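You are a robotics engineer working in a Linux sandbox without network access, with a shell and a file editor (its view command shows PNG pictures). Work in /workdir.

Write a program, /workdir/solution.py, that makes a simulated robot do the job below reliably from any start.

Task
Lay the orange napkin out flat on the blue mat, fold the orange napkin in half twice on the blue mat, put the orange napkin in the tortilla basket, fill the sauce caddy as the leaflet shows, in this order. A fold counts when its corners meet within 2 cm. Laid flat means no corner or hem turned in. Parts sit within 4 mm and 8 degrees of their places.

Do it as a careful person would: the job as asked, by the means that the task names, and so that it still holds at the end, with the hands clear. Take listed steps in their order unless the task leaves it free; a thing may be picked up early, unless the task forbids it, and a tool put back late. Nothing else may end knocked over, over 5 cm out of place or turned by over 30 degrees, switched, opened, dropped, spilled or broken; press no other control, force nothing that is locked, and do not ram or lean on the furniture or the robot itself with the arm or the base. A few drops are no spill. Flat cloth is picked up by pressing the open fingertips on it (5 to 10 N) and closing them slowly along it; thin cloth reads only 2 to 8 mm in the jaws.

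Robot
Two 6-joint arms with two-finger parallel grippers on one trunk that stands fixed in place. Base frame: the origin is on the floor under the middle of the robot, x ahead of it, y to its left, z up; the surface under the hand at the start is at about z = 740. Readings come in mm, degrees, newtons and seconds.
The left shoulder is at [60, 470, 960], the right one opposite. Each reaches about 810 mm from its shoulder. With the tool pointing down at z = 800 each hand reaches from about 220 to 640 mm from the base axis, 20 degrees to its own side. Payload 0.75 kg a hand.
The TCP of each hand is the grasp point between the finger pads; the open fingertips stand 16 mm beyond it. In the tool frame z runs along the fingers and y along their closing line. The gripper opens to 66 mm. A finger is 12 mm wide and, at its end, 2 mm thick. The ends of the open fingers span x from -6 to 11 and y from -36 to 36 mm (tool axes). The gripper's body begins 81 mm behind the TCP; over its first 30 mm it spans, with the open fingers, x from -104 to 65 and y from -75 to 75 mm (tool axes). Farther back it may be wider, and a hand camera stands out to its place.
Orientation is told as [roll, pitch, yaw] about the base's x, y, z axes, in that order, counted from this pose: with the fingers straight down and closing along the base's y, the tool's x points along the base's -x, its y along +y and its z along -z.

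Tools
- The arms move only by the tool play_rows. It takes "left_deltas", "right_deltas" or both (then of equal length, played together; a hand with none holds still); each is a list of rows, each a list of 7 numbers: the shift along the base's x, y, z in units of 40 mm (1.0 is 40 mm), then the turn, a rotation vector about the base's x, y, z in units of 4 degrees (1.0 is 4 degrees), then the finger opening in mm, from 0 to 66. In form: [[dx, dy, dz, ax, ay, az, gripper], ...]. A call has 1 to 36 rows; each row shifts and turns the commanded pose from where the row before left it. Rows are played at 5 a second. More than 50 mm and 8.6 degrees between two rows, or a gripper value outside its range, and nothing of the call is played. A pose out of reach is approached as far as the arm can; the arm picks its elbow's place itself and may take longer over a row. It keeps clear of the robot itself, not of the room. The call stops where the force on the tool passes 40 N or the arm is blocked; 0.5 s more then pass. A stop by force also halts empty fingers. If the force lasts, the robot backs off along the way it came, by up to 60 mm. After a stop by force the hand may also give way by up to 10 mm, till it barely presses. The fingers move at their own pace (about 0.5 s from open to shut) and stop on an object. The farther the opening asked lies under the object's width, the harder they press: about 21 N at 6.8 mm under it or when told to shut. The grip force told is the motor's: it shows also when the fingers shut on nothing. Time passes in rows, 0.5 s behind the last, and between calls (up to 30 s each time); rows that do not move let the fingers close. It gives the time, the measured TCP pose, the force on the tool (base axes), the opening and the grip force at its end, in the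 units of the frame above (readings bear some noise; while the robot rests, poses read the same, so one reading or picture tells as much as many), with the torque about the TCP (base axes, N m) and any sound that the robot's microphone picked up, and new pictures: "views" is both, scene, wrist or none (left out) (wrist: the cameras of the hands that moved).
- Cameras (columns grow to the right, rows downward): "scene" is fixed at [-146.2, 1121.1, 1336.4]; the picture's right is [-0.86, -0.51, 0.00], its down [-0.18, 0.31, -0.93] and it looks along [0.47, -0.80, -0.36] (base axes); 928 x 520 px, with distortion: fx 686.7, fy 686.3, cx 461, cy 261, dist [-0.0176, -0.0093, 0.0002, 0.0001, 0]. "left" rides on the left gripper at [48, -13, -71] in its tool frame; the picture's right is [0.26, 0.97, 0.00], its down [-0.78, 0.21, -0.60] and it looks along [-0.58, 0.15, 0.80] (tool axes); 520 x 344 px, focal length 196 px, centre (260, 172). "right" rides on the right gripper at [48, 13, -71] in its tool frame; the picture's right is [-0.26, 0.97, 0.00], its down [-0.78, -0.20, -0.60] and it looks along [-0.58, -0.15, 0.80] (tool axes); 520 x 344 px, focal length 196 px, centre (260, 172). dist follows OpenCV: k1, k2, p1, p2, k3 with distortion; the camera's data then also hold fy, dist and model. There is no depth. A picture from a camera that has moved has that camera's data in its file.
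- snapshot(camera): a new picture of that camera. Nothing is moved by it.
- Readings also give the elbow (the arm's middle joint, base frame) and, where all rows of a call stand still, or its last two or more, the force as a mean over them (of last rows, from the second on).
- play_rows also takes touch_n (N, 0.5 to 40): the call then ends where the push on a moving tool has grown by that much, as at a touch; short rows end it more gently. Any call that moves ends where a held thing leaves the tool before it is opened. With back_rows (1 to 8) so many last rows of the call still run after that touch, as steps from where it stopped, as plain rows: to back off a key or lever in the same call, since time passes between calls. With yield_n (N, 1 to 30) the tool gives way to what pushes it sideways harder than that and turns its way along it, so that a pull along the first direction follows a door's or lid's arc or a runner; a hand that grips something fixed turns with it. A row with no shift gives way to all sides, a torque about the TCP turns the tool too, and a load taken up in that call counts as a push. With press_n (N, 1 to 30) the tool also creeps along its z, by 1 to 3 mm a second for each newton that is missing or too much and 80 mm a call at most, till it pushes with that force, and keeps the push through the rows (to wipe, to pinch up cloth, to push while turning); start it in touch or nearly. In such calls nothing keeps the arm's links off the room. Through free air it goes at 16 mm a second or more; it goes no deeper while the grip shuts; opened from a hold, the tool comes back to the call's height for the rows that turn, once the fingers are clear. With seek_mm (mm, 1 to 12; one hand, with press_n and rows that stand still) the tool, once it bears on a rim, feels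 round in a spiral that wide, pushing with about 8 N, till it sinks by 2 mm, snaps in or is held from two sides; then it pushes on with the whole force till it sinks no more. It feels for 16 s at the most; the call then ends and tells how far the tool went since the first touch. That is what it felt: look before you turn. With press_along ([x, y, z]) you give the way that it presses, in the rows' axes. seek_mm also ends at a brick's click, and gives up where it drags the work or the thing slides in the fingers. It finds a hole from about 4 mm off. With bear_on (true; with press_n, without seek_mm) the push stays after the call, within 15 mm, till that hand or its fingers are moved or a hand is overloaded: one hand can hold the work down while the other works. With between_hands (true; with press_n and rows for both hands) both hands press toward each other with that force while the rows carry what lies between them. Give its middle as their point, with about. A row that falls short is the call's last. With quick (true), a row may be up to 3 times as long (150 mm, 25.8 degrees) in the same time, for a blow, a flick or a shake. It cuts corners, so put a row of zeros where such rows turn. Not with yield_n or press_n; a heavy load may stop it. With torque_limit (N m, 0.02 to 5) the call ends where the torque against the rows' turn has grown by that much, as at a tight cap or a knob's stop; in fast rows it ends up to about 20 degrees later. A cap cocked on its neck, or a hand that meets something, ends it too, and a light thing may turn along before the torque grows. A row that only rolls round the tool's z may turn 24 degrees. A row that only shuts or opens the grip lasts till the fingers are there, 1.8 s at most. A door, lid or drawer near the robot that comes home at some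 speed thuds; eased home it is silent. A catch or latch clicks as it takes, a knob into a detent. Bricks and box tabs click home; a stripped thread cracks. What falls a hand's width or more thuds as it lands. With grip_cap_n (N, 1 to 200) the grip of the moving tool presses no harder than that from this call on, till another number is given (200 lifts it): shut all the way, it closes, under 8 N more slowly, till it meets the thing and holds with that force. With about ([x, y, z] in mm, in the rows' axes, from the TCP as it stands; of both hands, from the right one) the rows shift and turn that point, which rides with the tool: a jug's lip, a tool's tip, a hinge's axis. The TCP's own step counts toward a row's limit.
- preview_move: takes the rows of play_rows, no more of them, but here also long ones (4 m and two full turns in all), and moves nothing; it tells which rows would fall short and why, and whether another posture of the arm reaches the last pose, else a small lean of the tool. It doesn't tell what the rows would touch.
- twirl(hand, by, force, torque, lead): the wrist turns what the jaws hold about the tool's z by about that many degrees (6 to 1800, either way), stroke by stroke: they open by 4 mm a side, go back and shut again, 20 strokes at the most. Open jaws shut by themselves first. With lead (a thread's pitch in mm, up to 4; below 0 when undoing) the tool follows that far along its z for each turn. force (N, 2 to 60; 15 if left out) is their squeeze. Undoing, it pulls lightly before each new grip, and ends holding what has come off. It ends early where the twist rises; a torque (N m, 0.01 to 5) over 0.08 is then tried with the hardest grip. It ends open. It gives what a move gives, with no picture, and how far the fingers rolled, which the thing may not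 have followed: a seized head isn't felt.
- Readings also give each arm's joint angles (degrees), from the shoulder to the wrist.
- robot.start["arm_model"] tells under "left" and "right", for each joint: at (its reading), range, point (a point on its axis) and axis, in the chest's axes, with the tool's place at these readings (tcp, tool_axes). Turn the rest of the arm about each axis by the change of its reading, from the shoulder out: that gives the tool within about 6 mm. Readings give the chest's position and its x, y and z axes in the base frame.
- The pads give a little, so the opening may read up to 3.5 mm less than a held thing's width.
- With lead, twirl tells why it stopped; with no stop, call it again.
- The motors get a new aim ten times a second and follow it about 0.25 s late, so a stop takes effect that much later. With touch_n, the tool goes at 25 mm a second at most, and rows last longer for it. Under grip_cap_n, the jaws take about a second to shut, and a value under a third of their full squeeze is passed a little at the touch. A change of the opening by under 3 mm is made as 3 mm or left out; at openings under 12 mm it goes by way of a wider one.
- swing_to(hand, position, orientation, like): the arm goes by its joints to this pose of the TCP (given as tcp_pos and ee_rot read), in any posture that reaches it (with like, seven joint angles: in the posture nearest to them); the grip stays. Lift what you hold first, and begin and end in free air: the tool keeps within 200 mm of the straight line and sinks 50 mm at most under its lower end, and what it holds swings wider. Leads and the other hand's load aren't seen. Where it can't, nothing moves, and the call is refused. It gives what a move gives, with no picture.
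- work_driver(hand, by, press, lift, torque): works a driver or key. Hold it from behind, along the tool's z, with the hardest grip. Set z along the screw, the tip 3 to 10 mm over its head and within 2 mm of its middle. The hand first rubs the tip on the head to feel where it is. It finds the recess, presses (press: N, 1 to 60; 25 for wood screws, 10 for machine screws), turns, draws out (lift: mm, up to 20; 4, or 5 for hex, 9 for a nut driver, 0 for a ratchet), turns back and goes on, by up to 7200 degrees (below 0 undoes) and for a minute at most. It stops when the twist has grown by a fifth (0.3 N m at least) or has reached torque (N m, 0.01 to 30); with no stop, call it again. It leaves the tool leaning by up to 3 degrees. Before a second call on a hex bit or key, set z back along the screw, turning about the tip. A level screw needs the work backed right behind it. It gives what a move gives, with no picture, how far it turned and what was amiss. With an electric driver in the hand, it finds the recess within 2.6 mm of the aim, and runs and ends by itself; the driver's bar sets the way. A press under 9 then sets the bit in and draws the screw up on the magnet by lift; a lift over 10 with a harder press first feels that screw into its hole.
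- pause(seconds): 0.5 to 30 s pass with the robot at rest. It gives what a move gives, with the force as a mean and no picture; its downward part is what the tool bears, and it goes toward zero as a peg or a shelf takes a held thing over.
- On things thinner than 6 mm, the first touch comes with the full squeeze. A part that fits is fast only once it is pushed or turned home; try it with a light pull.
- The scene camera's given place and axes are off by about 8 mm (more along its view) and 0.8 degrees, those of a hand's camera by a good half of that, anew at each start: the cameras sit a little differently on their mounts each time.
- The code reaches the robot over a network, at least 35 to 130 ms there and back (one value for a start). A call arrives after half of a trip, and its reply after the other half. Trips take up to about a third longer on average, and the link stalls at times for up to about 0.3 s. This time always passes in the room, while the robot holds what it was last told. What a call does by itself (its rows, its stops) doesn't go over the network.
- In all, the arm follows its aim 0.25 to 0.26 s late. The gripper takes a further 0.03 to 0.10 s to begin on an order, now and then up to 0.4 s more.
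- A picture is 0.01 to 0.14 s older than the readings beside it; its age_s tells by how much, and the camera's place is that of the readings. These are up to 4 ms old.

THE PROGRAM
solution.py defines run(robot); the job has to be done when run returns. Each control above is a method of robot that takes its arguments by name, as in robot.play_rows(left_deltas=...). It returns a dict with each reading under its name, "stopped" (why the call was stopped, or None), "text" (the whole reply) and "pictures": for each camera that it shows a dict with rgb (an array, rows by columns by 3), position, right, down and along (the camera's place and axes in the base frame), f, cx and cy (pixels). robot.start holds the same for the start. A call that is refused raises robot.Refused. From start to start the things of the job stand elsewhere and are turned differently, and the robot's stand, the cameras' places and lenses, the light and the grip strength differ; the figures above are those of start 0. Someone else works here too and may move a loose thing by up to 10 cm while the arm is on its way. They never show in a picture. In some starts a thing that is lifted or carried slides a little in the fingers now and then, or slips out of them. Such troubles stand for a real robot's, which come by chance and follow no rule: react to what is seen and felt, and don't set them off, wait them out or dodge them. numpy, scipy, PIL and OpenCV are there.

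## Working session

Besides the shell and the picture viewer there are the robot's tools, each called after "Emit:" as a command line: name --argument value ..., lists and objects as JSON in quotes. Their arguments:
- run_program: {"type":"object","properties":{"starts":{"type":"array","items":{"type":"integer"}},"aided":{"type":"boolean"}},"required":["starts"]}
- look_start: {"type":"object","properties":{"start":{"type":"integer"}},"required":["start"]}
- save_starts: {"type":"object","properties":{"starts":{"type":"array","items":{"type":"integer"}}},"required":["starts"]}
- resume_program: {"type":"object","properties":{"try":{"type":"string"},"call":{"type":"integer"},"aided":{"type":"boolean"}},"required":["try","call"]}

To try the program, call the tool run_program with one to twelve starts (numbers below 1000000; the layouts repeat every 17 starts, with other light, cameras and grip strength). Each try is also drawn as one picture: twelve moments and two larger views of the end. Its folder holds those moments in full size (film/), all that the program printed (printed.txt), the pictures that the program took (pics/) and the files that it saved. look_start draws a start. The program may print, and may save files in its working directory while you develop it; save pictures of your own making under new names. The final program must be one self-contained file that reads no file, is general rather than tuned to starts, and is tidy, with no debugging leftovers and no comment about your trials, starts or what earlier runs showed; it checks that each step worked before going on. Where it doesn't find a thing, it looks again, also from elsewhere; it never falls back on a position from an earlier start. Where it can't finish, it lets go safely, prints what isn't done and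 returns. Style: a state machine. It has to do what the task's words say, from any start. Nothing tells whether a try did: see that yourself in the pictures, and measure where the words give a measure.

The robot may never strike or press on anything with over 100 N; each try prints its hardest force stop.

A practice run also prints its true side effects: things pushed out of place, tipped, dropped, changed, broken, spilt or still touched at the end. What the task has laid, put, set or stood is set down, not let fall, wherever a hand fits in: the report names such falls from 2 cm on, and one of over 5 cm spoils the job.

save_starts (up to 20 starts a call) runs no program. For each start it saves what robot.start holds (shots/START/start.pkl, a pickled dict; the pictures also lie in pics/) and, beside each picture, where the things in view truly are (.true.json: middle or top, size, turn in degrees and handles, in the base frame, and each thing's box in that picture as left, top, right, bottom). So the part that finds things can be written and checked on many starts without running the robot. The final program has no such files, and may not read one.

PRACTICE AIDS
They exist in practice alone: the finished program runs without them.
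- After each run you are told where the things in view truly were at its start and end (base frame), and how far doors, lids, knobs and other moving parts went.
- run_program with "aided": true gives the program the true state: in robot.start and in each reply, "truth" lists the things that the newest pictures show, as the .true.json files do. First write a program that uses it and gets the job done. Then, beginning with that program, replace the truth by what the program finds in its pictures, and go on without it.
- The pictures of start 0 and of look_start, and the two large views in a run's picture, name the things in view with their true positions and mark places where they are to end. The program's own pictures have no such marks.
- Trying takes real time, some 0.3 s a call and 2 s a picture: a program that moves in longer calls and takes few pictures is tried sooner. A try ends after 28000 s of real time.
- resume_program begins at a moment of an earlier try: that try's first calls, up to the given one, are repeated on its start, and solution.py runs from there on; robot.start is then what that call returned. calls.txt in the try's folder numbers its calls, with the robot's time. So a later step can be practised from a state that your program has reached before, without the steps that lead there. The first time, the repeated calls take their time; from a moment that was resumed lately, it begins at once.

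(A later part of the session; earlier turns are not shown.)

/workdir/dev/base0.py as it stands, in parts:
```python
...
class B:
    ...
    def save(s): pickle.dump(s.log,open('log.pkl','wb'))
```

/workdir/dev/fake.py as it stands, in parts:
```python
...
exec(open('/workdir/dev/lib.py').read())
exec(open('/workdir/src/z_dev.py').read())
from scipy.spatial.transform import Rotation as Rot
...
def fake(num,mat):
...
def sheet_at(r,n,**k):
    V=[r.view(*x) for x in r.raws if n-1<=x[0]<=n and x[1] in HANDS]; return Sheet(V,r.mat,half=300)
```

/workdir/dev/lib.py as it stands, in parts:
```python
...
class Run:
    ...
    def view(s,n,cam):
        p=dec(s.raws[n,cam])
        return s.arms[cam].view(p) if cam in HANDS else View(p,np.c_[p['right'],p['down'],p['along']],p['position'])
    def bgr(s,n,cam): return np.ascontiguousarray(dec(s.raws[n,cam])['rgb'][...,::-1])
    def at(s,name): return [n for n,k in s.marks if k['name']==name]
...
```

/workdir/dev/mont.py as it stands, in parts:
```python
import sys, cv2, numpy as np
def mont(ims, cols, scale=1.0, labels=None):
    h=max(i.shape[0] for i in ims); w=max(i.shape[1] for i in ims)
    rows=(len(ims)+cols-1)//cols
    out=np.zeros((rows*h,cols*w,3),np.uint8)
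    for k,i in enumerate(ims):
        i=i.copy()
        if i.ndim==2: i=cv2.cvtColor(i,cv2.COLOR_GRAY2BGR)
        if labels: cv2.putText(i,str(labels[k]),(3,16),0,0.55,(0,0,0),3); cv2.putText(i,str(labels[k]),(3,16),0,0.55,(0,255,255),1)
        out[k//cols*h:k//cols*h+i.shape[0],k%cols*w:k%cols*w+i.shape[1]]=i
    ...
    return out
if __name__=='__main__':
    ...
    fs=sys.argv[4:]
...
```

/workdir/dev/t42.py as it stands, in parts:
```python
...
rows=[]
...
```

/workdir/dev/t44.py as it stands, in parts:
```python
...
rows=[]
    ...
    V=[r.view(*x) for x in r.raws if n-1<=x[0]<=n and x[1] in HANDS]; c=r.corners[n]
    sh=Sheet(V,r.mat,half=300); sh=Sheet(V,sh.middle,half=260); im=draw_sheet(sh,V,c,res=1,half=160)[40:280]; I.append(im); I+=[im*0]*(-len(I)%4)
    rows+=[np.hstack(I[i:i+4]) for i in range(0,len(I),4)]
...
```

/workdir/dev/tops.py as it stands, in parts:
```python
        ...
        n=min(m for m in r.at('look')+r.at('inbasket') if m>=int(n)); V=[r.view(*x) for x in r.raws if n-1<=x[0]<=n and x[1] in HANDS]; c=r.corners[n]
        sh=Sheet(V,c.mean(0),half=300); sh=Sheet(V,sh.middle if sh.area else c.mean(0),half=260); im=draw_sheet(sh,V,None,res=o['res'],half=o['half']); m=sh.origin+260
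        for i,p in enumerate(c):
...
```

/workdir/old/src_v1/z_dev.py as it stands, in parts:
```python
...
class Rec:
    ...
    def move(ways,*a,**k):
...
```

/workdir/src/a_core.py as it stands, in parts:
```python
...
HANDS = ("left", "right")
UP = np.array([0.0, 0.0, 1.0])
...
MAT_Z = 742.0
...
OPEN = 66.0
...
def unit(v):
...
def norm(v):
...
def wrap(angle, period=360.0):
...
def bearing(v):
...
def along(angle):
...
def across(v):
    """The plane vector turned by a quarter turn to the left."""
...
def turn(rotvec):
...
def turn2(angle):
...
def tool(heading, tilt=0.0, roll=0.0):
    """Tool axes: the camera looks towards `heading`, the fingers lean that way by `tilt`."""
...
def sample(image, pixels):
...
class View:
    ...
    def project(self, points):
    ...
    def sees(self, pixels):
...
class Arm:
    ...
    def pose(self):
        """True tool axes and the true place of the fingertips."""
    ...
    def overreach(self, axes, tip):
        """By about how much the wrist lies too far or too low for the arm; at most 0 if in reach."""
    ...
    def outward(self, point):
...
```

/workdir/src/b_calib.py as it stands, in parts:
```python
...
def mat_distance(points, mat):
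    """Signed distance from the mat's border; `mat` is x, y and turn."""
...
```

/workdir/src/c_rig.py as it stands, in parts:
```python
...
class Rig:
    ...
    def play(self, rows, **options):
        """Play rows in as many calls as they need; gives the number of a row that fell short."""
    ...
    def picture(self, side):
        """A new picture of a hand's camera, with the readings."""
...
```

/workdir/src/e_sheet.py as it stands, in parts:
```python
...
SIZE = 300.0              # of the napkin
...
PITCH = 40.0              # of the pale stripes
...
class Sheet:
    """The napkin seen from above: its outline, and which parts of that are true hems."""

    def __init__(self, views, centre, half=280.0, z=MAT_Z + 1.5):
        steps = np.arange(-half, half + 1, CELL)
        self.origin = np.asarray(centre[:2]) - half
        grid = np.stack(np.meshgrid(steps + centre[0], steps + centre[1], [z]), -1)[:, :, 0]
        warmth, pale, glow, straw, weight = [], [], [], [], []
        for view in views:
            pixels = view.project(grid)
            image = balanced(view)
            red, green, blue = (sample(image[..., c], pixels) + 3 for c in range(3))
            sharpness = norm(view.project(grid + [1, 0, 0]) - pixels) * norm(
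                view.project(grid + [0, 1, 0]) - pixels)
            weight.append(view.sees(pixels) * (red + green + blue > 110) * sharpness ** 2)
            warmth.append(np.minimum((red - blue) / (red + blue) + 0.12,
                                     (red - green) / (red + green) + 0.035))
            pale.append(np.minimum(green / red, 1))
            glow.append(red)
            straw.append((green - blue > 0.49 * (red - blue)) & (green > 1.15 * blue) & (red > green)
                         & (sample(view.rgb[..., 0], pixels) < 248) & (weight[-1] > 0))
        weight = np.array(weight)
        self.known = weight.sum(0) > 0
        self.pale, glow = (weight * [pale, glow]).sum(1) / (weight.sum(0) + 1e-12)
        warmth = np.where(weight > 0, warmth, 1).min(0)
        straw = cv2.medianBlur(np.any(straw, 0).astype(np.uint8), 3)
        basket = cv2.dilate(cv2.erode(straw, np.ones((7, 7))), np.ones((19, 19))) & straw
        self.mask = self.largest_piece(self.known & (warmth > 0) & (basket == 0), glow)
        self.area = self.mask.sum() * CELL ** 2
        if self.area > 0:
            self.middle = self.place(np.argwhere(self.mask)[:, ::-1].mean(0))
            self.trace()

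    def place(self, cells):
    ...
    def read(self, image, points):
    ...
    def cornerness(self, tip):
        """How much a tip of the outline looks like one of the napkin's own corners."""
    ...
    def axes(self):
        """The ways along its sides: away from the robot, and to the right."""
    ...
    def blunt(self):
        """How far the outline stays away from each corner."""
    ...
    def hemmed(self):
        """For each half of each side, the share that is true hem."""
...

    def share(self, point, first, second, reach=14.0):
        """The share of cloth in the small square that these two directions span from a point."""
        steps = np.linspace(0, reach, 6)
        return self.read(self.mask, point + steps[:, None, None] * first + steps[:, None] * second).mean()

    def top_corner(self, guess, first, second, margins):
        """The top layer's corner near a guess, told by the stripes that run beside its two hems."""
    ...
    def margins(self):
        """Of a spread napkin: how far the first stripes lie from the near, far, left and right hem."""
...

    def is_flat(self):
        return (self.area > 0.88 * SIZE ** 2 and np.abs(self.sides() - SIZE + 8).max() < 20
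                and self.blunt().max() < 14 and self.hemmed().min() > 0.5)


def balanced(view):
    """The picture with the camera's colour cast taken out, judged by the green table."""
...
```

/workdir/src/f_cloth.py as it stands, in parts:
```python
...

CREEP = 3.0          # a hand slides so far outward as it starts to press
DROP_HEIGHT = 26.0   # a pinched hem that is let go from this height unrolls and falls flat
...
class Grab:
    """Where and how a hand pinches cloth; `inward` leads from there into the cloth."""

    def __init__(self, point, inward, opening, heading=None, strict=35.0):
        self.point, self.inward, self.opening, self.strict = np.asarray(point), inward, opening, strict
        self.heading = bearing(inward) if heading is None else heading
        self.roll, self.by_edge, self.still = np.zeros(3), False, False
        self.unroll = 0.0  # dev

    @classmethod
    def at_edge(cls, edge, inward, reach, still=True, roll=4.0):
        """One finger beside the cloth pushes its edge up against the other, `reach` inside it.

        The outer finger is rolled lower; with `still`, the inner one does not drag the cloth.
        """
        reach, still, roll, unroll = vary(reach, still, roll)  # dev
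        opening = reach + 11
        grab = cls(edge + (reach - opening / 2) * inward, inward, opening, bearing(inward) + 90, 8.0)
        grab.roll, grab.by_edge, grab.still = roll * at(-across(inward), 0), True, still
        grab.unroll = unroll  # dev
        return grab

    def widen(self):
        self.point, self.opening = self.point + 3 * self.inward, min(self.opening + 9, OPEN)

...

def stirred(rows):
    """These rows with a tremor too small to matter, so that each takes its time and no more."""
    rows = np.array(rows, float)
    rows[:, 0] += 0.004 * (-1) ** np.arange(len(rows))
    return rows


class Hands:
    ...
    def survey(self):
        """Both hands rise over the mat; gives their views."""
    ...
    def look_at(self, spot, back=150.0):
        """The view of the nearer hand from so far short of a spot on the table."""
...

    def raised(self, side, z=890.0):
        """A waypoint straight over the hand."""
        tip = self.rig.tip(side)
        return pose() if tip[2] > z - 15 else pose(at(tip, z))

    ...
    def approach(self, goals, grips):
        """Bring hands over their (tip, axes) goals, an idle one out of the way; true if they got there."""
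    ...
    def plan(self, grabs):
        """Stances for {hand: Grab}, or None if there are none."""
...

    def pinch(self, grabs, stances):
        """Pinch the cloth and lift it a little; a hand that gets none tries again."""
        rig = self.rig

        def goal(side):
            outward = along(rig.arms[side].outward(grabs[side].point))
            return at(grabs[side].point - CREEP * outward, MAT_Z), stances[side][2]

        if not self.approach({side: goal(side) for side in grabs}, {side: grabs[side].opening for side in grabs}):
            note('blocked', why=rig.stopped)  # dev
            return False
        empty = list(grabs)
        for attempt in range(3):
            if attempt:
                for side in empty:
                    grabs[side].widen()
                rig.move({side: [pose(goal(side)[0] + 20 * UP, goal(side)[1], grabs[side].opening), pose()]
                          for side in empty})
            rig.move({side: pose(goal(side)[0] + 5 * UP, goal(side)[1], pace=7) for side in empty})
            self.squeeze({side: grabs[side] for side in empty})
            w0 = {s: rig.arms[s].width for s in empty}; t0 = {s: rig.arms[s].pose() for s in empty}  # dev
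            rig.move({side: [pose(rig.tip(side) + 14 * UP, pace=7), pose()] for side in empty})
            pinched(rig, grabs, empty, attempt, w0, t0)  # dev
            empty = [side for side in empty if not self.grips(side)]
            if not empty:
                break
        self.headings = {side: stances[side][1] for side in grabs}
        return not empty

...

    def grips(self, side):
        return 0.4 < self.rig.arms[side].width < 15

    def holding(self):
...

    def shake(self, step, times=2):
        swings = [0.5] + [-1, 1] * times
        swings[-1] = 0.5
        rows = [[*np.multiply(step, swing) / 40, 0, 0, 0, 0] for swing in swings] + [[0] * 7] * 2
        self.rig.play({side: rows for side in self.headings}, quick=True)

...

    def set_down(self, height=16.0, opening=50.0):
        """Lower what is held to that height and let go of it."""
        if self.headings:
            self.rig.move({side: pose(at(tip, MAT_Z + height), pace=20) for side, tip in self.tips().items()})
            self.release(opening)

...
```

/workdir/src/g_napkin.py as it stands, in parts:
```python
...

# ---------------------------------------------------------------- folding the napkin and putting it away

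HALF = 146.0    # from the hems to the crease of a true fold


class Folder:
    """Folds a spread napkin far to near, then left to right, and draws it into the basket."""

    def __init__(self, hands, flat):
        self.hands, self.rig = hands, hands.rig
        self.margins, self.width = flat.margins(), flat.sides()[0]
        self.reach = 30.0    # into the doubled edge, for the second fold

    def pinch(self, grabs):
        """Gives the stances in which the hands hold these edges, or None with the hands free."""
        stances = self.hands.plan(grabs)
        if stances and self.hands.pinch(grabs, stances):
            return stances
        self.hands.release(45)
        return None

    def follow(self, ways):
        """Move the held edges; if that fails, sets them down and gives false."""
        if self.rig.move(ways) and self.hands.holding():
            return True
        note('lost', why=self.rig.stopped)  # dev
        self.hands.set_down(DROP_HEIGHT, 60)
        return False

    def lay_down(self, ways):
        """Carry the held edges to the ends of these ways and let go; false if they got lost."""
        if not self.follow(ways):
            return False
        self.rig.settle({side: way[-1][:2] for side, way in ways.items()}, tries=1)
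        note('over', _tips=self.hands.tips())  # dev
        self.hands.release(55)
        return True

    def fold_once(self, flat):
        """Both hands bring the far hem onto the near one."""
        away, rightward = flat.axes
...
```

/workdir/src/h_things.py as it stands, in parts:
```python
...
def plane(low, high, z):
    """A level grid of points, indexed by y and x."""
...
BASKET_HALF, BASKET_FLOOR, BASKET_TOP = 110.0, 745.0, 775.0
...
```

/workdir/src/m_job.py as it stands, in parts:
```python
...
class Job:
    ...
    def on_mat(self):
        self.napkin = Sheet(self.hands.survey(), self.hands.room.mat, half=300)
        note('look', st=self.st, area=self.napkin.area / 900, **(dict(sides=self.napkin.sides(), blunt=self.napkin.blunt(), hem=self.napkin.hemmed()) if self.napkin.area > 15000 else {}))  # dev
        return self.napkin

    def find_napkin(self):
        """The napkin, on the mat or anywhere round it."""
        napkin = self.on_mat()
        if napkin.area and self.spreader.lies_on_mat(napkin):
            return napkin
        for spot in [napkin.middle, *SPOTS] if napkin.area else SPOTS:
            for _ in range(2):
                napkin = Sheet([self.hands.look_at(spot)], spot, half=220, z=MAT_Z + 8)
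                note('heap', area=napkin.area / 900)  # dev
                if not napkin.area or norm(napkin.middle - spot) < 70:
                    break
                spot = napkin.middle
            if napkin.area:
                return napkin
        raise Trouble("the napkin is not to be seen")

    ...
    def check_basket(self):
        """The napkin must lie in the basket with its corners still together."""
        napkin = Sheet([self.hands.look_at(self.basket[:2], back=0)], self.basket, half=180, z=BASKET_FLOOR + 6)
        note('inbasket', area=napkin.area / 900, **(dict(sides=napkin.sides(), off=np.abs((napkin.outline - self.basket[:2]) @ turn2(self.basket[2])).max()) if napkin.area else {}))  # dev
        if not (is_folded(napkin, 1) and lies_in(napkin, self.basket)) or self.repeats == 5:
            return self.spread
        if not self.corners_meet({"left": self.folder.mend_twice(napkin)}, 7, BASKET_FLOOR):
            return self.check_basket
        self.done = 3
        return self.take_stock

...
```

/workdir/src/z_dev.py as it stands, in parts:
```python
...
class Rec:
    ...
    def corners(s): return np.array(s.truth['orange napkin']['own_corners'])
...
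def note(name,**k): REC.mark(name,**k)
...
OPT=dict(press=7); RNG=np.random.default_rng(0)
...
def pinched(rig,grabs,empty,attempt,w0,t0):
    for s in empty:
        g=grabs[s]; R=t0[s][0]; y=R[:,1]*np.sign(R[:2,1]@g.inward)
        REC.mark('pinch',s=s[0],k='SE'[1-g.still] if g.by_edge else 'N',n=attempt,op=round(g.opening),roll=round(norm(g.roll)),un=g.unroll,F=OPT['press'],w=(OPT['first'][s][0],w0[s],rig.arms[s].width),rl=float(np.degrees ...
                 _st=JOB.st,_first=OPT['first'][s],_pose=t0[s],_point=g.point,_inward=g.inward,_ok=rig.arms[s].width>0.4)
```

View /workdir/tmp/a.png

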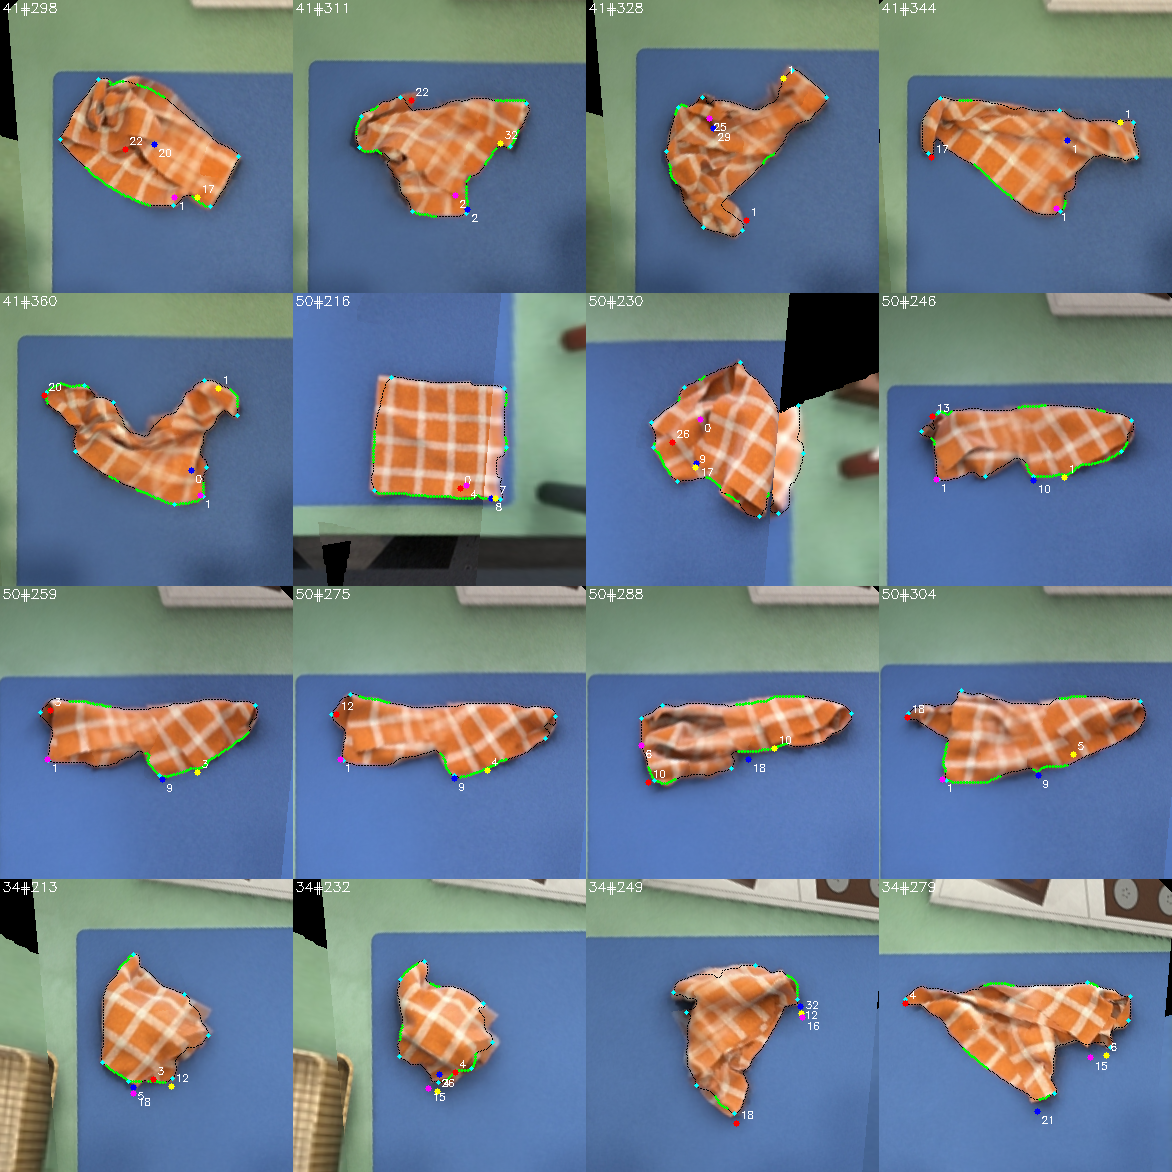

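```bash
cd /workdir; cat > dev/t47.py <<'E'
exec(open('/workdir/dev/lib.py').read())
r=Run('027_start35'); I=[]
for n,p in((182,[320,-160]),(280,[320,135])):
    for x in [x for x in r.raws if n-1<=x[0]<=n and x[1] in HANDS]:
        v=r.view(*x); u=v.project(at(p,744)).astype(int); im=cv2.copyMakeBorder(r.bgr(*x),60,60,60,60,0); I.append(cv2.resize(im[u[1]+10:u[1]+110,u[0]+10:u[0]+110],(300,300),interpolation=cv2.INTER_CUBIC))
top=np.hstack(I); I=[]
for s,n in((47,296),(47,306),(34,192)):
    r=Run(f'027_start{s}'); n=min(m for m in r.at('inbasket') if m>=n); I.append(r.bgr(n,'left')[0:300,60:460]); print(s,[ {a:b for a,b in k.items() if a!='name'} for m,k in r.marks if m==n and k['name'] in('inbasket','miss')],r.corners[n].tolist())
cv2.imwrite('/workdir/tmp/a.png',np.vstack([top,np.hstack(I)]))
for s in (34,35,36,40,41,44,45,46,47,48,49,50):
    r=Run(f'027_start{s}'); B=[(n,k['at']) for n,k in r.marks if k['name']=='basket']
    if not B: continue
    n,b=B[0]; v=r.view(n,'left'); im=balanced(v); px=v.project(plane(b[:2]-70,b[:2]+70,745)).reshape(-1,2); c=np.array([sample(im[...,i],px) for i in range(3)]).T+3
    q=(c[:,1]-c[:,2])/(c[:,0]-c[:,2]); out=f'{s} basket hue {np.percentile(q,[5,50,95])*100} rgb {np.median(c,0)}'
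    for n in r.at('look')[2:3]:
      for x in [x for x in r.raws if n-1<=x[0]<=n and x[1] in HANDS]:
        v=r.view(*x); im=balanced(v).reshape(-1,3)+3; px=v.project(plane(r.mat[:2]-170,r.mat[:2]+170,745)).reshape(-1,2); c=np.array([sample(balanced(v)[...,i],px) for i in range(3)]).T+3; c=c[v.sees(px)&(c[:,0]>1.25*c[:,2])&(c[:,0]>c[:,1])]
        if len(c): q=(c[:,1]-c[:,2])/(c[:,0]-c[:,2]); out+=f' | nap {np.percentile(q,[5,50,95])*100} {np.median(c,0).round()}'
    print(out)
E
python3 dev/t47.py
```

```text
47 [{'area': np.float64(24.64), 'sides': array([150.3, 150.2, 146. , 147.4]), 'off': np.float64(94.54357931445566)}, {'s': 'r', 'short': array([ 0.6, 16.5]), 'over': array([0.2, 0.6]), '_top': array([302.2, 232.1]), '_corner': array([303.1, 215.6]), '_in': array([[ 1. ,  0.1],
       [-0.1,  1. ]])}] [[303.0, 219.0, 749.0], [306.0, 219.0, 746.0], [306.0, 221.0, 746.0], [305.0, 236.0, 761.0]]
47 [{'area': np.float64(24.288888888888888), 'sides': array([149.9, 150.9, 144.5, 148. ]), 'off': np.float64(108.273441799566)}] [[309.0, 205.0, 747.0], [313.0, 205.0, 746.0], [313.0, 206.0, 745.0], [310.0, 220.0, 762.0]]
34 [{'area': np.float64(26.61777777777778), 'sides': array([176.2, 143.9, 152.4, 148.7]), 'off': np.float64(120.18537674108741)}] [[290.0, 245.0, 746.0], [300.0, 242.0, 756.0], [302.0, 238.0, 776.0], [298.0, 264.0, 765.0]]
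34 basket hue [59.1 61.3 62.8] rgb [199.8 163.8 106.8] | nap [33.3 42.7 54.5] [226. 148.  97.] | nap [34.3 42.4 53.1] [233. 145.  90.]
35 basket hue [59.5 62.7 65.6] rgb [173.4 143.9  94.2] | nap [32.1 40.5 48.2] [204. 126.  78.] | nap [34.1 43.7 62.8] [233. 146.  93.]
36 basket hue [63.3 66.5 70.9] rgb [212.5 181.3 119.1] | nap [33.1 46.4 73.8] [243. 167. 111.] | nap [35.7 46.1 64.9] [233. 164. 109.]
40 basket hue [62.6 64.9 67.3] rgb [198.5 167.9 110.8] | nap [40.2 49.8 81.3] [237. 163. 103.] | nap [35.  46.  64.3] [229. 156. 107.]
41 basket hue [60.2 62.7 64.8] rgb [195.1 162.2 106.4] | nap [27.2 39.1 46.3] [210. 133.  89.] | nap [22.1 38.9 43.6] [205. 125.  88.]
44 basket hue [59.7 62.  64. ] rgb [196.1 162.4 107.2] | nap [31.9 42.8 55.1] [238. 151.  92.] | nap [34.1 40.7 49.1] [241. 145.  87.]
45 basket hue [60.9 64.2 67. ] rgb [145.  120.2  75.8] | nap [27.8 39.  45.6] [208. 130.  90.] | nap [33.4 40.2 45.4] [201. 119.  73.]
46 basket hue [61.3 64.1 65.9] rgb [168.2 139.8  88.7] | nap [30.6 39.6 46.4] [192. 118.  72.] | nap [29.2 39.9 46.8] [201. 124.  76.]
47 basket hue [56.6 59.4 61.2] rgb [183.8 148.9  98.2] | nap [38.9 45.  60.9] [212. 141.  88.] | nap [31.5 39.7 45.3] [225. 135.  84.]
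48 basket hue [60.  62.4 64.8] rgb [188.9 156.7 103.3] | nap [31.5 42.9 51.9] [220. 143.  95.] | nap [32.7 42.  50.9] [226. 140.  90.]
49 basket hue [62.2 65.2 69.2] rgb [224.  188.4 122.3] | nap [34.3 46.  67. ] [218. 154. 104.] | nap [38.  46.5 69.5] [232. 160. 105.]
50 basket hue [57.1 59.2 60.7] rgb [199.2 161.2 105.7] | nap [32.6 42.6 57. ] [244. 160. 109.] | nap [32.9 40.5 48.6] [229. 141.  95.]
```

View /workdir/tmp/a.png

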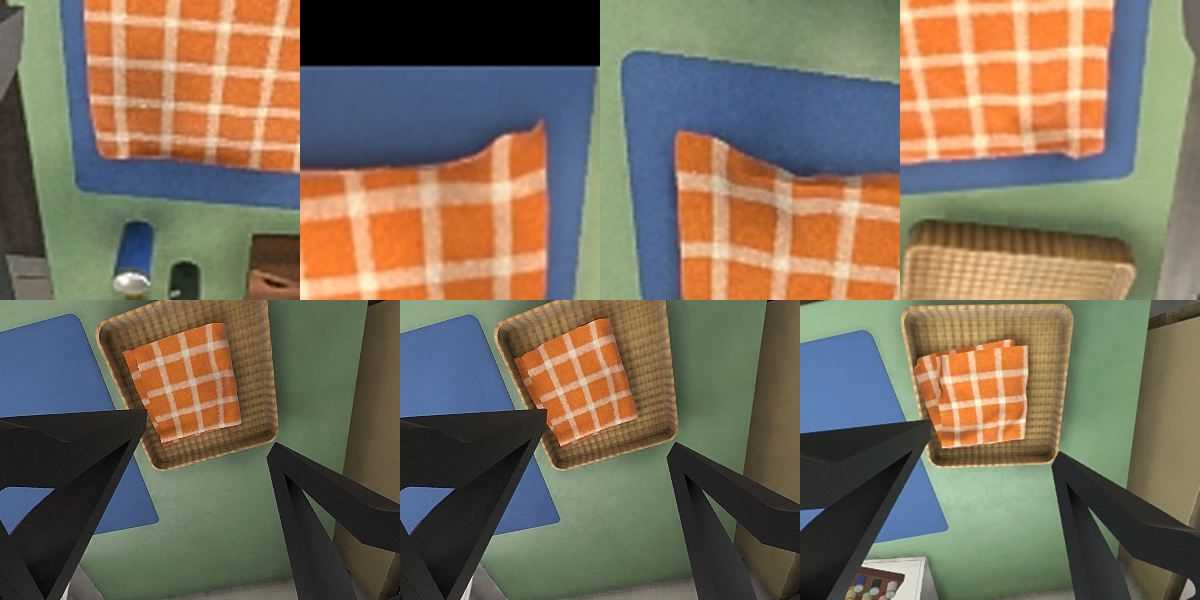

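```bash
cd /workdir; cat > dev/t48.py <<'E'
exec(open('/workdir/dev/fake.py').read())
D=[]
for d in sorted(glob.glob('/workdir/runs/02[4-7]_*')):
    try: r=Run(d.split('/')[-1])
    except Exception as e: continue
    if not hasattr(r,'mat'): continue
    prev=None; act=None
    for n,k in r.marks:
        if k['name'] in('one','two'): act=dict(k,n=n,bad=False)
        if k['name'] in('slip','untaken','blocked','miss') and act: act['bad']=True
        if k['name']=='look' and k.get('st','spread')=='spread' and r.corners[n] is not None:
            sh=sheet_at(r,n); c=r.corners[n]; T=[t for m in (n-1,n) for t in r.replies[m].get('truth') or [] if 'napkin' in t['name']]
            cur=dict(run=d[14:],n=n,c=c,area=sh.area/900,open=T[-1]['lies_open'] if T else None,act=act)
            if sh.area>5000: cur.update(tips=sh.outline[sh.tips],cn=np.array([sh.cornerness(t) for t in sh.tips]),bend=sh.bend[sh.tips],outline=sh.outline[::4])
            m=max(m for m in r.poses if m<n-2 and 'left_tcp_pos' in r.replies[m]); cur['rel']={h:r.poses[m][h][1] for h in HANDS}
            D.append(cur); act=None
pickle.dump(D,open('/workdir/tmp/lifts.pkl','wb')); print(len(D))
E
python3 dev/t48.py; cat > dev/t49.py <<'E'
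exec(open('/workdir/dev/lib.py').read())
D=pickle.load(open('/workdir/tmp/lifts.pkl','rb')); R={}; tail=[]; F=[]
for a,b in zip(D,D[1:]):
    k=b['act']
    if a['run']!=b['run'] or not k or k['bad'] or b['open'] is None or a['open'] is None: continue
    c=a['c'][:,:2]
    if k['name']=='one': key='one c%d'%(norm(c-k['xy']).min()<42)+(' heap' if a['area']<1 else '')
    else:
        i,j=norm(c-k['a']),norm(c-k['b']); key='two c%d'%(int(i.min()<42)+int(j.min()<42))
        if key=='two c2': key+=' diag' if (i.argmin()-j.argmin())%2==0 else ' adj'
        key+=' hem%s'%('<90' if k['hem']<90 else '<200' if k['hem']<200 else '>200') if a['open']<.7 else ' late'
    R.setdefault(key,[]).append((round(a['open']*100),round(b['open']*100)))
    if 'tips' in b and b['open']<.6:
        rel=np.array([p[:2] for p in b['rel'].values() if p[2]<900]); 
        if len(rel):
            d=norm(b['tips'][:,None]-rel).min(1); e=norm(b['tips'][:,None]-b['c'][:,:2]).min(1); tail.append((k['name']=='one',d.max(),e[d.argmax()]))
            F+=[(dd,dd/d.max(),cn,bend,ee<22) for dd,cn,bend,ee in zip(d,b['cn'],b['bend'],e)]
for k in sorted(R): print(k,len(R[k]),' '.join('%d>%d'%x for x in R[k][:22]))
t=np.array(tail)
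for one in(0,1):
    for lo,hi in((0,170),(170,240),(240,500)): m=(t[:,0]==one)&(t[:,1]>lo)&(t[:,1]<=hi); print('one' if one else 'two',lo,m.sum(),(t[m,2]<25).sum())
F=np.array(F,float)
for nm,col,bins in(('d',0,[0,45,100,160,220,280,500]),('cn',2,[0,.15,.25,.35,.5,.7,.9,2]),('bend',3,[0,45,60,75,90,110,180])):
    print(nm,[f'{lo}:{F[(F[:,col]>lo)&(F[:,col]<=hi),4].mean():.2f}/{((F[:,col]>lo)&(F[:,col]<=hi)).sum()}' for lo,hi in zip(bins,bins[1:])])
np.save('/workdir/tmp/F.npy',F)
E
python3 dev/t49.py
```

```text
208
one c0 2 31>30 28>24
one c0 heap 12 27>30 31>29 31>28 26>18 29>19 28>28 27>26 29>23 31>30 26>33 31>33 25>26
one c1 12 38>44 16>19 29>27 43>29 32>27 55>23 31>32 53>33 96>41 65>33 72>31 54>36
one c1 heap 9 30>29 29>34 31>30 29>20 30>27 29>26 29>34 29>27 29>33
two c0 hem<200 1 26>43
two c0 hem<90 2 20>44 34>54
two c1 hem<200 14 35>37 31>57 44>73 42>73 27>25 30>63 30>53 33>45 28>52 26>59 24>22 22>21 22>22 22>26
two c1 hem<90 17 33>63 29>46 28>35 35>89 15>22 18>28 19>35 31>37 62>65 44>35 26>39 30>39 26>57 23>30 34>54 53>47 21>22
two c1 hem>200 2 45>97 53>73
two c1 late 2 79>64 73>82
two c2 adj hem<200 16 37>38 44>71 34>71 29>79 64>79 38>82 34>53 31>76 37>53 35>92 30>62 35>53 25>25 37>65 63>83 30>72
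two c2 adj hem<90 12 29>35 27>35 27>34 22>18 41>80 28>31 33>44 53>56 56>72 31>26 33>42 42>56
two c2 adj hem>200 10 57>96 61>99 46>68 68>88 43>90 54>94 65>79 57>99 53>96 50>96
two c2 adj late 28 71>95 76>95 73>91 91>97 82>80 80>81 81>85 85>97 84>80 80>85 88>78 78>83 89>100 86>98 90>76 76>78 78>81 81>99 99>98 98>97 97>94 94>96
two c2 diag hem<200 6 30>33 23>27 37>30 39>37 36>30 45>53
two c2 diag hem<90 8 19>77 27>43 27>38 27>31 32>42 30>37 25>26 26>23
two 0 31 20
two 170 20 19
two 240 5 5
one 0 3 1
one 170 16 3
one 240 16 12
d ['0:0.30/199', '45:0.23/160', '100:0.25/116', '160:0.45/77', '220:0.48/56', '280:0.62/13']
cn ['0:0.13/137', '0.15:0.21/135', '0.25:0.35/74', '0.35:0.38/129', '0.5:0.30/63', '0.7:0.37/35', '0.9:0.85/48']
bend ['0:0.13/137', '45:0.23/104', '60:0.33/113', '75:0.53/110', '90:0.30/79', '110:0.44/78']
```

```bash
cd /workdir; mkdir -p old27; cp src/*.py old27/; python3 - <<'E'
import re
def sub(f,a,b,n=1):
    s=open(f).read(); assert s.count(a)>=1,(f,a); open(f,'w').write(s.replace(a,b) if n==0 else s.replace(a,b,n))
f='src/f_cloth.py'; s=open(f).read()
i,j=s.index('CREEP = 3.0'),s.index('def stirred')
s=s[:i]+'''CREEP = 2.5    # a hand slides about so far outward as it starts to press
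PRESS = 8.0    # of the fingertips on the cloth, in newtons
DOWN = [0, 0, -1]


class Grab:
    """Where and how a hand pinches cloth; `inward` leads from there into the cloth."""

    def __init__(self, point, inward, opening, heading=None, strict=35.0):
        self.point, self.inward, self.opening, self.strict = np.asarray(point), inward, opening, strict
        self.heading = bearing(inward) if heading is None else heading
        self.roll, self.by_edge, self.still = np.zeros(3), False, False

    @classmethod
    def at_edge(cls, edge, inward, reach, still=False, roll=5.0):
        """One finger beside the cloth pushes its edge up against the other, `reach` inside it.

        The outer finger is rolled lower. With `still`, the inner one stays where it is;
        else the hand rolls level as it closes.
        """
        opening = reach + 11
        grab = cls(edge + (reach - opening / 2) * inward, inward, opening, bearing(inward) + 90, 8.0)
        grab.roll, grab.by_edge, grab.still = roll * at(-across(inward), 0), True, still
        return grab

    def widen(self):
        self.point, self.opening = self.point + 3 * self.inward, min(self.opening + 6, OPEN)

    def closing(self):
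        """Rows that come to bear and then close the fingers, in an unbroken motion."""
        shares = np.r_[[1] * 6, np.linspace(1, 0, 7), 0, 0]
        shifts = -np.diff(shares, prepend=1)[:, None] * at(self.inward, 0) * self.opening / 80
        turns = np.diff(np.clip(3 * shares - 1.5, 0, 1), prepend=1)[:, None] * self.roll * 0.3
        return stirred(np.c_[shifts * self.still, turns * (not self.still), self.opening * shares])


'''+s[j:]
i,j=s.index('    def pinch(self, grabs, stances):'),s.index('    def grips(self, side):')
s=s[:i]+'''    def landing(self, side, grab):
        """Where to aim the fingertips so that they come to bear on the grab's point."""
        return at(grab.point - CREEP * along(self.rig.arms[side].outward(grab.point)), MAT_Z)

    def hover(self, grabs, stances):
        """Bring the open fingers just over their points; true if they got there."""
        return self.approach({side: (self.landing(side, grab), stances[side][2]) for side, grab in grabs.items()},
                             {side: grab.opening for side, grab in grabs.items()})

    def land(self, grabs, stances, exact):
        """Lower the open fingers to the cloth; if it must be exact, try until they bear at the right place."""
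        rig, aims = self.rig, {side: self.landing(side, grab) for side, grab in grabs.items()}
        for tries_left in (2, 1, 0):
            rig.move({side: pose(aim + 5 * UP, stances[side][2], pace=7) for side, aim in aims.items()})
            if not (exact and tries_left):
                return
            rig.play({side: stirred([[0] * 6 + [grabs[side].opening]] * 5) for side in aims},
                     press_n=PRESS - 2, press_along=DOWN)
            misses = {side: grabs[side].point - rig.tip(side)[:2] for side in aims}
            note('landed', **{s[0]: np.array([m @ across(grabs[s].inward), m @ grabs[s].inward]) for s, m in misses.items()})  # dev
            aims = {side: aims[side] + at(0.8 * miss, 0) for side, miss in misses.items()
                    if abs(miss @ across(grabs[side].inward)) > 1.6 or norm(miss) > 3}
            if not aims:
                return
            rig.move({side: [pose(rig.tip(side) + 9 * UP, pace=9), pose(aim + 16 * UP, pace=9)]
                      for side, aim in aims.items()})

    def pinch(self, grabs, stances, exact=False):
        """From just above, pinch the cloth and lift it a little; a hand that gets none tries again."""
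        rig, empty = self.rig, dict(grabs)
        for attempt in range(3):
            if attempt:
                for grab in empty.values():
                    grab.widen()
                rig.move({side: [pose(self.landing(side, grab) + 20 * UP, stances[side][2], grab.opening), pose()]
                          for side, grab in empty.items()})
            self.land(empty, stances, exact)
            self.squeeze(empty)
            w0 = {s: rig.arms[s].width for s in empty}; t0 = {s: rig.arms[s].pose() for s in empty}  # dev
            if exact: [rig.picture(s) for s in empty]; note('tuck', _points={s: (g.point, g.inward) for s, g in empty.items()})  # dev
            rig.move({side: [pose(rig.tip(side) + 14 * UP, pace=7), pose()] for side in empty})
            pinched(rig, grabs, empty, attempt, w0, t0)  # dev
            empty = {side: grab for side, grab in empty.items() if not self.grips(side)}
            if not empty:
                break
        self.headings = {side: stances[side][1] for side in grabs}
        return not empty

    def squeeze(self, grabs):
        """Press the open fingertips on the cloth and close them slowly, until they bite."""
        rig = self.rig
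        rig.play({side: grab.closing() for side, grab in grabs.items()}, press_n=PRESS, press_along=DOWN)
        OPT['first'] = {s: (rig.arms[s].width, rig.reply[s + "_finger_force"], bool(rig.stopped)) for s in grabs}  # dev
        for force in (PRESS - 1, 3):
            if all(rig.arms[side].width < 9 and rig.reply[side + "_finger_force"] > 14 for side in grabs):
                break
            rig.play(dict.fromkeys(grabs, stirred(np.zeros((3, 7)))), press_n=force, press_along=DOWN)

    def unpinch(self, grabs):
        """Undo a pinch: press the fingers down again and open them along the cloth."""
        rig = self.rig
        rig.move({side: pose(at(grab.point, MAT_Z + 6), pace=8) for side, grab in grabs.items()})
        rig.play({side: stirred([[0] * 6 + [opening] for opening in (0, 0, 0, 0, 12, 18, 24, 30, 30)])
                  for side in grabs}, press_n=3, press_along=DOWN)
        rig.move({side: pose(rig.tip(side) + 45 * UP, pace=12) for side in grabs})
        self.headings = {}

'''+s[j:]
i,j=s.index('    def shake(self'),s.index('    def set_down(')
s=s[:i]+'''    def shake(self):
        """Jerk the held cloth up and down, so that its folds fall open."""
        rows = [[0, 0, step, 0, 0, 0, 0] for step in (0.75, -1.5, 1.5, -1.5, 0.75, 0, 0)]
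        self.rig.play(dict.fromkeys(self.headings, rows), quick=True)

    def release(self, opening=50.0):
        """Open where the hands are, then draw them up."""
        if self.headings:
            self.rig.move({side: [pose(grip=opening), pose(), pose(), pose(), pose(tip + 45 * UP, pace=15)]
                           for side, tip in self.tips().items()})
        self.headings = {}

    def slip_off(self, onward):
        """Loosen the fingers and draw them on, so that the held edge falls that way."""
        step = at(onward, 0)
        self.rig.move({side: [pose(grip=14), pose(), pose(tip + 14 * step, grip=20, pace=7),
                              pose(tip + 24 * step + 3 * UP, grip=30, pace=7),
                              pose(tip + 26 * step + 50 * UP, grip=40, pace=16)]
                       for side, tip in self.tips().items()})
        self.headings = {}

'''+s[j:]
s=s.replace('''    def set_down(self, height=16.0, opening=50.0):
        """Lower what is held to that height and let go of it."""
        if self.headings:
            self.rig.move({side: pose(at(tip, MAT_Z + height), pace=20) for side, tip in self.tips().items()})
            self.release(opening)''','''    def set_down(self):
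        """Lower what is held and let go of it."""
        if self.headings:
            self.rig.move({side: pose(at(tip, MAT_Z + 16), pace=20) for side, tip in self.tips().items()})
            self.release()''')
s=s.replace('''    def raised(self, side, z=890.0):''','''    def close_up(self, side, point, layers=1):
        """The napkin round that point, as a hand sees it from just above."""
        return Sheet([self.rig.view(side)], self.room.mat, point, half=80, z=MAT_Z + 2 * layers)

    def raised(self, side, z=890.0):''')
open(f,'w').write(s)

f='src/e_sheet.py'
sub(f,'def __init__(self, views, centre, half=280.0, z=MAT_Z + 1.5):','def __init__(self, views, mat, centre, half=300.0, z=MAT_Z + 1.5):')
sub(f,'(green - blue > 0.49 * (red - blue))','(green - blue > 0.54 * (red - blue))')
sub(f,'straw = cv2.medianBlur(np.any(straw, 0).astype(np.uint8), 3)','straw = cv2.medianBlur(np.uint8(np.any(straw, 0) & (mat_distance(grid[..., :2], mat) > -15)), 3)')
sub(f,'''    def share(self, point, first, second, reach=14.0):
        """The share of cloth in the small square that these two directions span from a point."""
        steps = np.linspace(0, reach, 6)
        return self.read(self.mask, point + steps[:, None, None] * first + steps[:, None] * second).mean()
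''','''    def edge_near(self, point, inward):
        """Where the line that runs inward through this point meets the cloth."""
        depths, asides = np.arange(-19.75, 20, 0.5), np.linspace(-6, 6, 5)
        cloth = self.read(self.mask, point + depths[:, None, None] * inward + asides[:, None] * across(inward))
        return point + (20 - 40 * cloth.mean()) * inward

    def stripe_near(self, point, normal, run):
        """How far along `normal` the nearest pale stripe lies, judged along the stretch `run`."""
        offsets = np.arange(-PITCH / 2, PITCH / 2, 0.5)
        points = point + offsets[:, None, None] * normal + np.linspace(*run, 16)
        seen = self.read(cv2.erode(self.mask & self.known, np.ones((3, 3))), points) > 0.9
        dark = np.percentile(self.pale[self.mask > 0], 30)
        paleness = ((self.read(self.pale, points) - dark) * seen).sum(1) / (seen.sum(1) + 2)
        return offsets[gaussian_filter1d(paleness, 6, mode="wrap").argmax()]
''')
sub(f,'''    def is_flat(self):
        return (self.area > 0.88 * SIZE ** 2 and np.abs(self.sides() - SIZE + 8).max() < 20
                and self.blunt().max() < 14 and self.hemmed().min() > 0.5)''','''    def is_flat(self, wavy=0):
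        """Whether it is a full square with true hems; so many half sides may be wavy."""
        return (self.area > (0.89 + 0.04 * bool(wavy)) * SIZE ** 2 and np.abs(self.sides() - SIZE + 8).max() < 20
                and self.blunt().max() < 14 and np.sort(self.hemmed())[wavy] > 0.5)''')

f='src/g_napkin.py'; s=open(f).read()
s=s[:s.index('# ---------------------------------------------------------------- folding')]+'''# ---------------------------------------------------------------- folding the napkin and putting it away

HALF = 147.0       # from the hems to the crease of a true fold
SHORTFALL = 6.0    # the first fold leaves so much of the lower hem bare, for the fingers to catch


class Folder:
    """Folds the napkin by lifting its midline and trailing it down again; draws it into the basket."""

    def __init__(self, hands, flat):
        self.hands, self.rig = hands, hands.rig
        self.margins, self.width = flat.margins(), flat.sides()[0]
        self.home = np.array([max(hands.room.mat[0] - 175, 295) + HALF / 2, -34])    # of the halved napkin
        self.misses = 0    # how often the lower layer stayed behind

    def aim(self, side, grab, hems, inset, shift=0.0, layers=1):
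        """Move a grab onto the midline between two hems, by the middle stripe, and so far inside the edge."""
        sheet, onward = self.hands.close_up(side, grab.point, layers), grab.onward
        if sheet.area:
            stripe = (self.margins[hems[0]] - self.margins[hems[1]]) / 2 - shift
            offset = sheet.stripe_near(grab.point + stripe * onward, onward, np.outer([2, 36], grab.inward))
            point = grab.point + offset * onward
            grab.point = sheet.edge_near(point, grab.inward) + inset * grab.inward if inset else point
            note('aim', s=side[0], off=offset, deep=(grab.point - point) @ grab.inward)  # dev

    def hang_and_lay(self, stances, spine, onward):
        """Lift the held midline until the halves hang, and trail them so that it ends at `spine`."""
        hands, tips, line = self.hands, self.hands.tips(), across(onward)
        half = norm(tips["left"] - tips["right"]) / 2 + 1.5
        swing = turn([0, 0, wrap(bearing(line) - bearing(tips["left"] - tips["right"]))])
        ways = {side: [pose(at(tip, MAT_Z + 150), pace=22)] + [
            pose(at(spine - back * onward + self.rig.arms[side].sign * half * line, MAT_Z + height),
                 swing @ stances[side][2], pace=pace)
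            for back, height, pace in ((160, 150, 22), (160, 150, 22), (130, 115, 22), (70, 62, 22), (12, 18, 14))]
            for side, tip in tips.items()}
        return self.lay_down(ways, onward)

    def lay_down(self, ways, onward):
        """Carry the held edge to the ends of these ways and let go; false if it got lost."""
        if self.rig.move(ways) and self.hands.holding():
            self.hands.slip_off(onward)
            return True
        note('lost', why=self.rig.stopped)  # dev
        self.hands.set_down()
        return False

    def fold_once(self, flat):
        """The near half ends on top of the far half."""
        hands, (away, rightward), corners = self.hands, flat.axes, flat.corners
        grabs = {side: Grab.on_line(corners[ends].mean(0) - SHORTFALL / 2 * away, sign * rightward, away, 11)
                 for side, ends, sign in (("left", [0, 3], 1), ("right", [1, 2], -1))}
        stances = hands.plan(grabs)
        if not (stances and hands.hover(grabs, stances)):
            return False
        for side, grab in grabs.items():
            self.aim(side, grab, ("near", "far"), 11, -SHORTFALL / 2)
        if not hands.pinch(grabs, stances, exact=True):
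            hands.unpinch(grabs)
            return False
        return self.hang_and_lay(stances, self.home + [HALF / 2, 0], along(0))

    def fold_twice(self, halved):
        """The right half ends on top of the left. The left hand, leaning, catches the bare lower hem."""
        hands, (away, rightward) = self.hands, halved.axes
        hem = halved.edge_near(halved.corners[:2].mean(0), away)
        inset, heading = 5.0 - self.misses, bearing(away)
        grabs = {"left": Grab.on_line(hem, away, -rightward, inset),
                 "right": Grab.on_line(halved.edge_near(hem + HALF * away, -away), -away, -rightward, 15)}
        crease = at(grabs["right"].point, MAT_Z)
        tilt = min(range(0, 20, 2), key=lambda tilt: max(self.rig.arms["right"].overreach(tool(heading, tilt), crease), 0))
        stances = {"left": (0, heading, tool(heading, 27 + tilt)), "right": (0, heading, tool(heading, tilt))}
        if not hands.hover(grabs, stances):
            return False
        self.aim("left", grabs["left"], ("right", "left"), inset, layers=2)
        self.aim("right", grabs["right"], ("right", "left"), None, layers=3)
        hem = grabs["left"].point - inset * away
        if not (hands.pinch(grabs, stances, exact=True) and self.both_layers_rise(hem, away)):
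            hands.unpinch(grabs)
            return False
        return self.hang_and_lay(stances, self.home + [-4, 56], along(90))

    def both_layers_rise(self, hem, away):
        """Lift a little more and see whether the mat has come bare where the hem lay."""
        self.rig.move({side: pose(at(tip, MAT_Z + 34), pace=10) for side, tip in self.hands.tips().items()}, rest=1)
        view = self.rig.view("left")
        pixels = view.project([at(hem + depth * away + aside * across(away), MAT_Z + 1)
                               for depth in (3, 5, 7, 9) for aside in (-4, 0, 4)])
        bare = np.mean(sample(view.rgb[..., 2], pixels) > sample(view.rgb[..., 0], pixels))
        note('mid2', bare=100 * bare, w=self.rig.arms['left'].width)  # dev
        self.misses += bare < 0.5
        return bare >= 0.5

    def mend(self, sheet, side, excess, wanted):
        """Where to press on the top layer, and how to draw it, to bring its near corner to its place.

        That lies `wanted` inside the outline. If the corner is on the outline, it overhangs by `excess`.
        """
        inwards, corner = sheet.axes * [[1], [self.rig.arms[side].sign]], sheet.corners[HANDS.index(side)]
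        top = sheet.top_corner(corner + (3 + np.array(wanted)) @ inwards, *inwards,
                               (self.margins["near"], self.margins[side]))
        short = np.maximum(inwards @ (top - corner), 0)
        shift = wanted - np.where(short > 2.5, short, -np.maximum(excess, 0))
        note('miss', s=side[0], short=short, over=np.array(excess), _top=top, _corner=corner, _in=inwards)  # dev
        return corner + (short + np.where(shift < 2, 26, 80)) @ inwards, shift @ inwards

    def mends_once(self, halved):
        near, right, _, left = halved.sides()
        return {side: self.mend(halved, side, [2 * (depth - HALF - 4), near - self.width - 3], [SHORTFALL, 0])
                for side, depth in zip(HANDS, (left, right))}

    def hem_mend(self, halved):
        """Where and how to draw the top layer back so that the middle of the lower hem lies bare."""
        away, rightward = halved.axes
        hem = halved.edge_near(halved.corners[:2].mean(0), away)
        bare = SHORTFALL + halved.stripe_near(hem + (self.margins["near"] + SHORTFALL) * away, away,
                                              np.outer([-30, 30], rightward))
        note('bare', mm=bare)  # dev
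        return hem + 45 * away, max(SHORTFALL + 2 + 2 * self.misses - bare, 0) * away

    def mend_twice(self, folded):
        near, right, _, _ = folded.sides()
        return self.mend(folded, "right", [0, 2 * (near - HALF - 4)], [SHORTFALL / 2, 0])

    def put_away(self, folded, basket):
        """Take the napkin by its spine and trail it over the rim into the basket."""
        hands, inward = self.hands, folded.axes[1]
        grabs = {"left": Grab.at_edge(folded.edge_near(folded.corners[[0, 3]].mean(0), inward), inward, 48, True)}
        grabs = OPT.get('away', lambda g, f: g)(grabs, folded)  # dev
        stances = hands.plan(grabs)
        if not (stances and hands.hover(grabs, stances) and hands.pinch(grabs, stances)):
            hands.release()
            return False
        self.rig.picture('left'); note('taken', _c=REC.corners() if REC.truth else None)  # dev
        start, ahead = self.rig.tip("left")[:2], along(90 + basket[2])
        end = basket[:2] + 40 * ahead
        guides = np.array([start, start - 110 * inward, end - 170 * ahead, end])
        tail, way = start + 90 * inward, []
        for u in np.linspace(0, 1, 15)[1:]:
            point = np.dot([(1 - u) ** 3, 3 * u * (1 - u) ** 2, 3 * u * u * (1 - u), u ** 3], guides)
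            pull = unit(point - tail)
            tail = point - 90 * pull
            height = np.interp(norm(end - point), [0, 25, 115, 200, 300], [20, 32, 65, 65, 24])
            heading = stances["left"][1] + wrap(bearing(pull) - bearing(-inward))
            way.append(pose(at(point, MAT_Z + height), tool(heading), pace=22))
        return self.lay_down({"left": way}, ahead)


def is_folded(sheet, quarters):
    """Whether the outline is about that of so many quarters of the napkin, side by side."""
    sides = np.tile([quarters * HALF, HALF], 2)
    return 0.85 < sheet.area / (quarters * HALF ** 2) < 1.3 and np.abs(sheet.sides() - sides - 3).max() < 24


def lies_in(sheet, basket):
    return np.abs((sheet.outline - basket[:2]) @ turn2(basket[2])).max() < BASKET_HALF - 4
'''
open(f,'w').write(s)
sub('src/f_cloth.py','''    def widen(self):''','''    @classmethod
    def on_line(cls, edge, inward, onward, inset):
        """The fingers close on a line that runs inward from the edge; `onward` leads across it."""
        grab = cls(edge + inset * inward, inward, 44, strict=6.0)
        grab.onward = onward
        return grab

    def widen(self):''')
sub('src/f_cloth.py','self.roll, self.by_edge, self.still = np.zeros(3), False, False','self.roll, self.by_edge, self.still, self.onward = np.zeros(3), False, False, None')
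sub('src/z_dev.py',"un=g.unroll,F=OPT['press'],","F=PRESS,")
f='src/m_job.py'
sub(f,'Sheet(self.hands.survey(), self.hands.room.mat, half=300)','Sheet(self.hands.survey(), self.hands.room.mat, self.hands.room.mat)')
sub(f,'Sheet([self.hands.look_at(spot)], spot, half=220, z=MAT_Z + 8)','Sheet([self.hands.look_at(spot)], self.hands.room.mat, spot, 220, MAT_Z + 8)')
sub(f,'''        napkin = Sheet([self.hands.look_at(self.basket[:2], back=0)], self.basket, half=180, z=BASKET_FLOOR + 6)''','''        view = self.hands.look_at(self.basket[:2], back=0)
        napkin = Sheet([view], self.hands.room.mat, self.basket, 180, BASKET_FLOOR + 6)''')
E
grep -n "def mat_distance" -A8 src/b_calib.py; sed -i 's/Sheet(V,r.mat,half=300)/Sheet(V,r.mat,r.mat)/; s/Sheet(V,sh.middle,half=260)/Sheet(V,r.mat,sh.middle,260)/' dev/t44.py dev/t42.py dev/fake.py; sed -i 's/Sheet(V,c.mean(0),half=300); sh=Sheet(V,sh.middle if/Sheet(V,r.mat,c.mean(0)); sh=Sheet(V,r.mat,sh.middle if/' dev/tops.py
```

```text
42:def mat_distance(points, mat):
43-    """Signed distance from the mat's border; `mat` is x, y and turn."""
44-    beyond = np.abs((points - mat[:2]) @ turn2(mat[2])) - (MAT_HALF - 10)
45-    return norm(np.maximum(beyond, 0)) + np.minimum(beyond.max(-1), 0) - 10
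46-
47-
48-def finger_probes(corners):
49-    """Points on the outline's edges (pixels), their outward normals and their edges' numbers."""
50-    shares = [np.linspace(0.1, 0.95, 14), np.linspace(0.3, 0.7, 4), np.linspace(0.05, 0.9, 14)]
```

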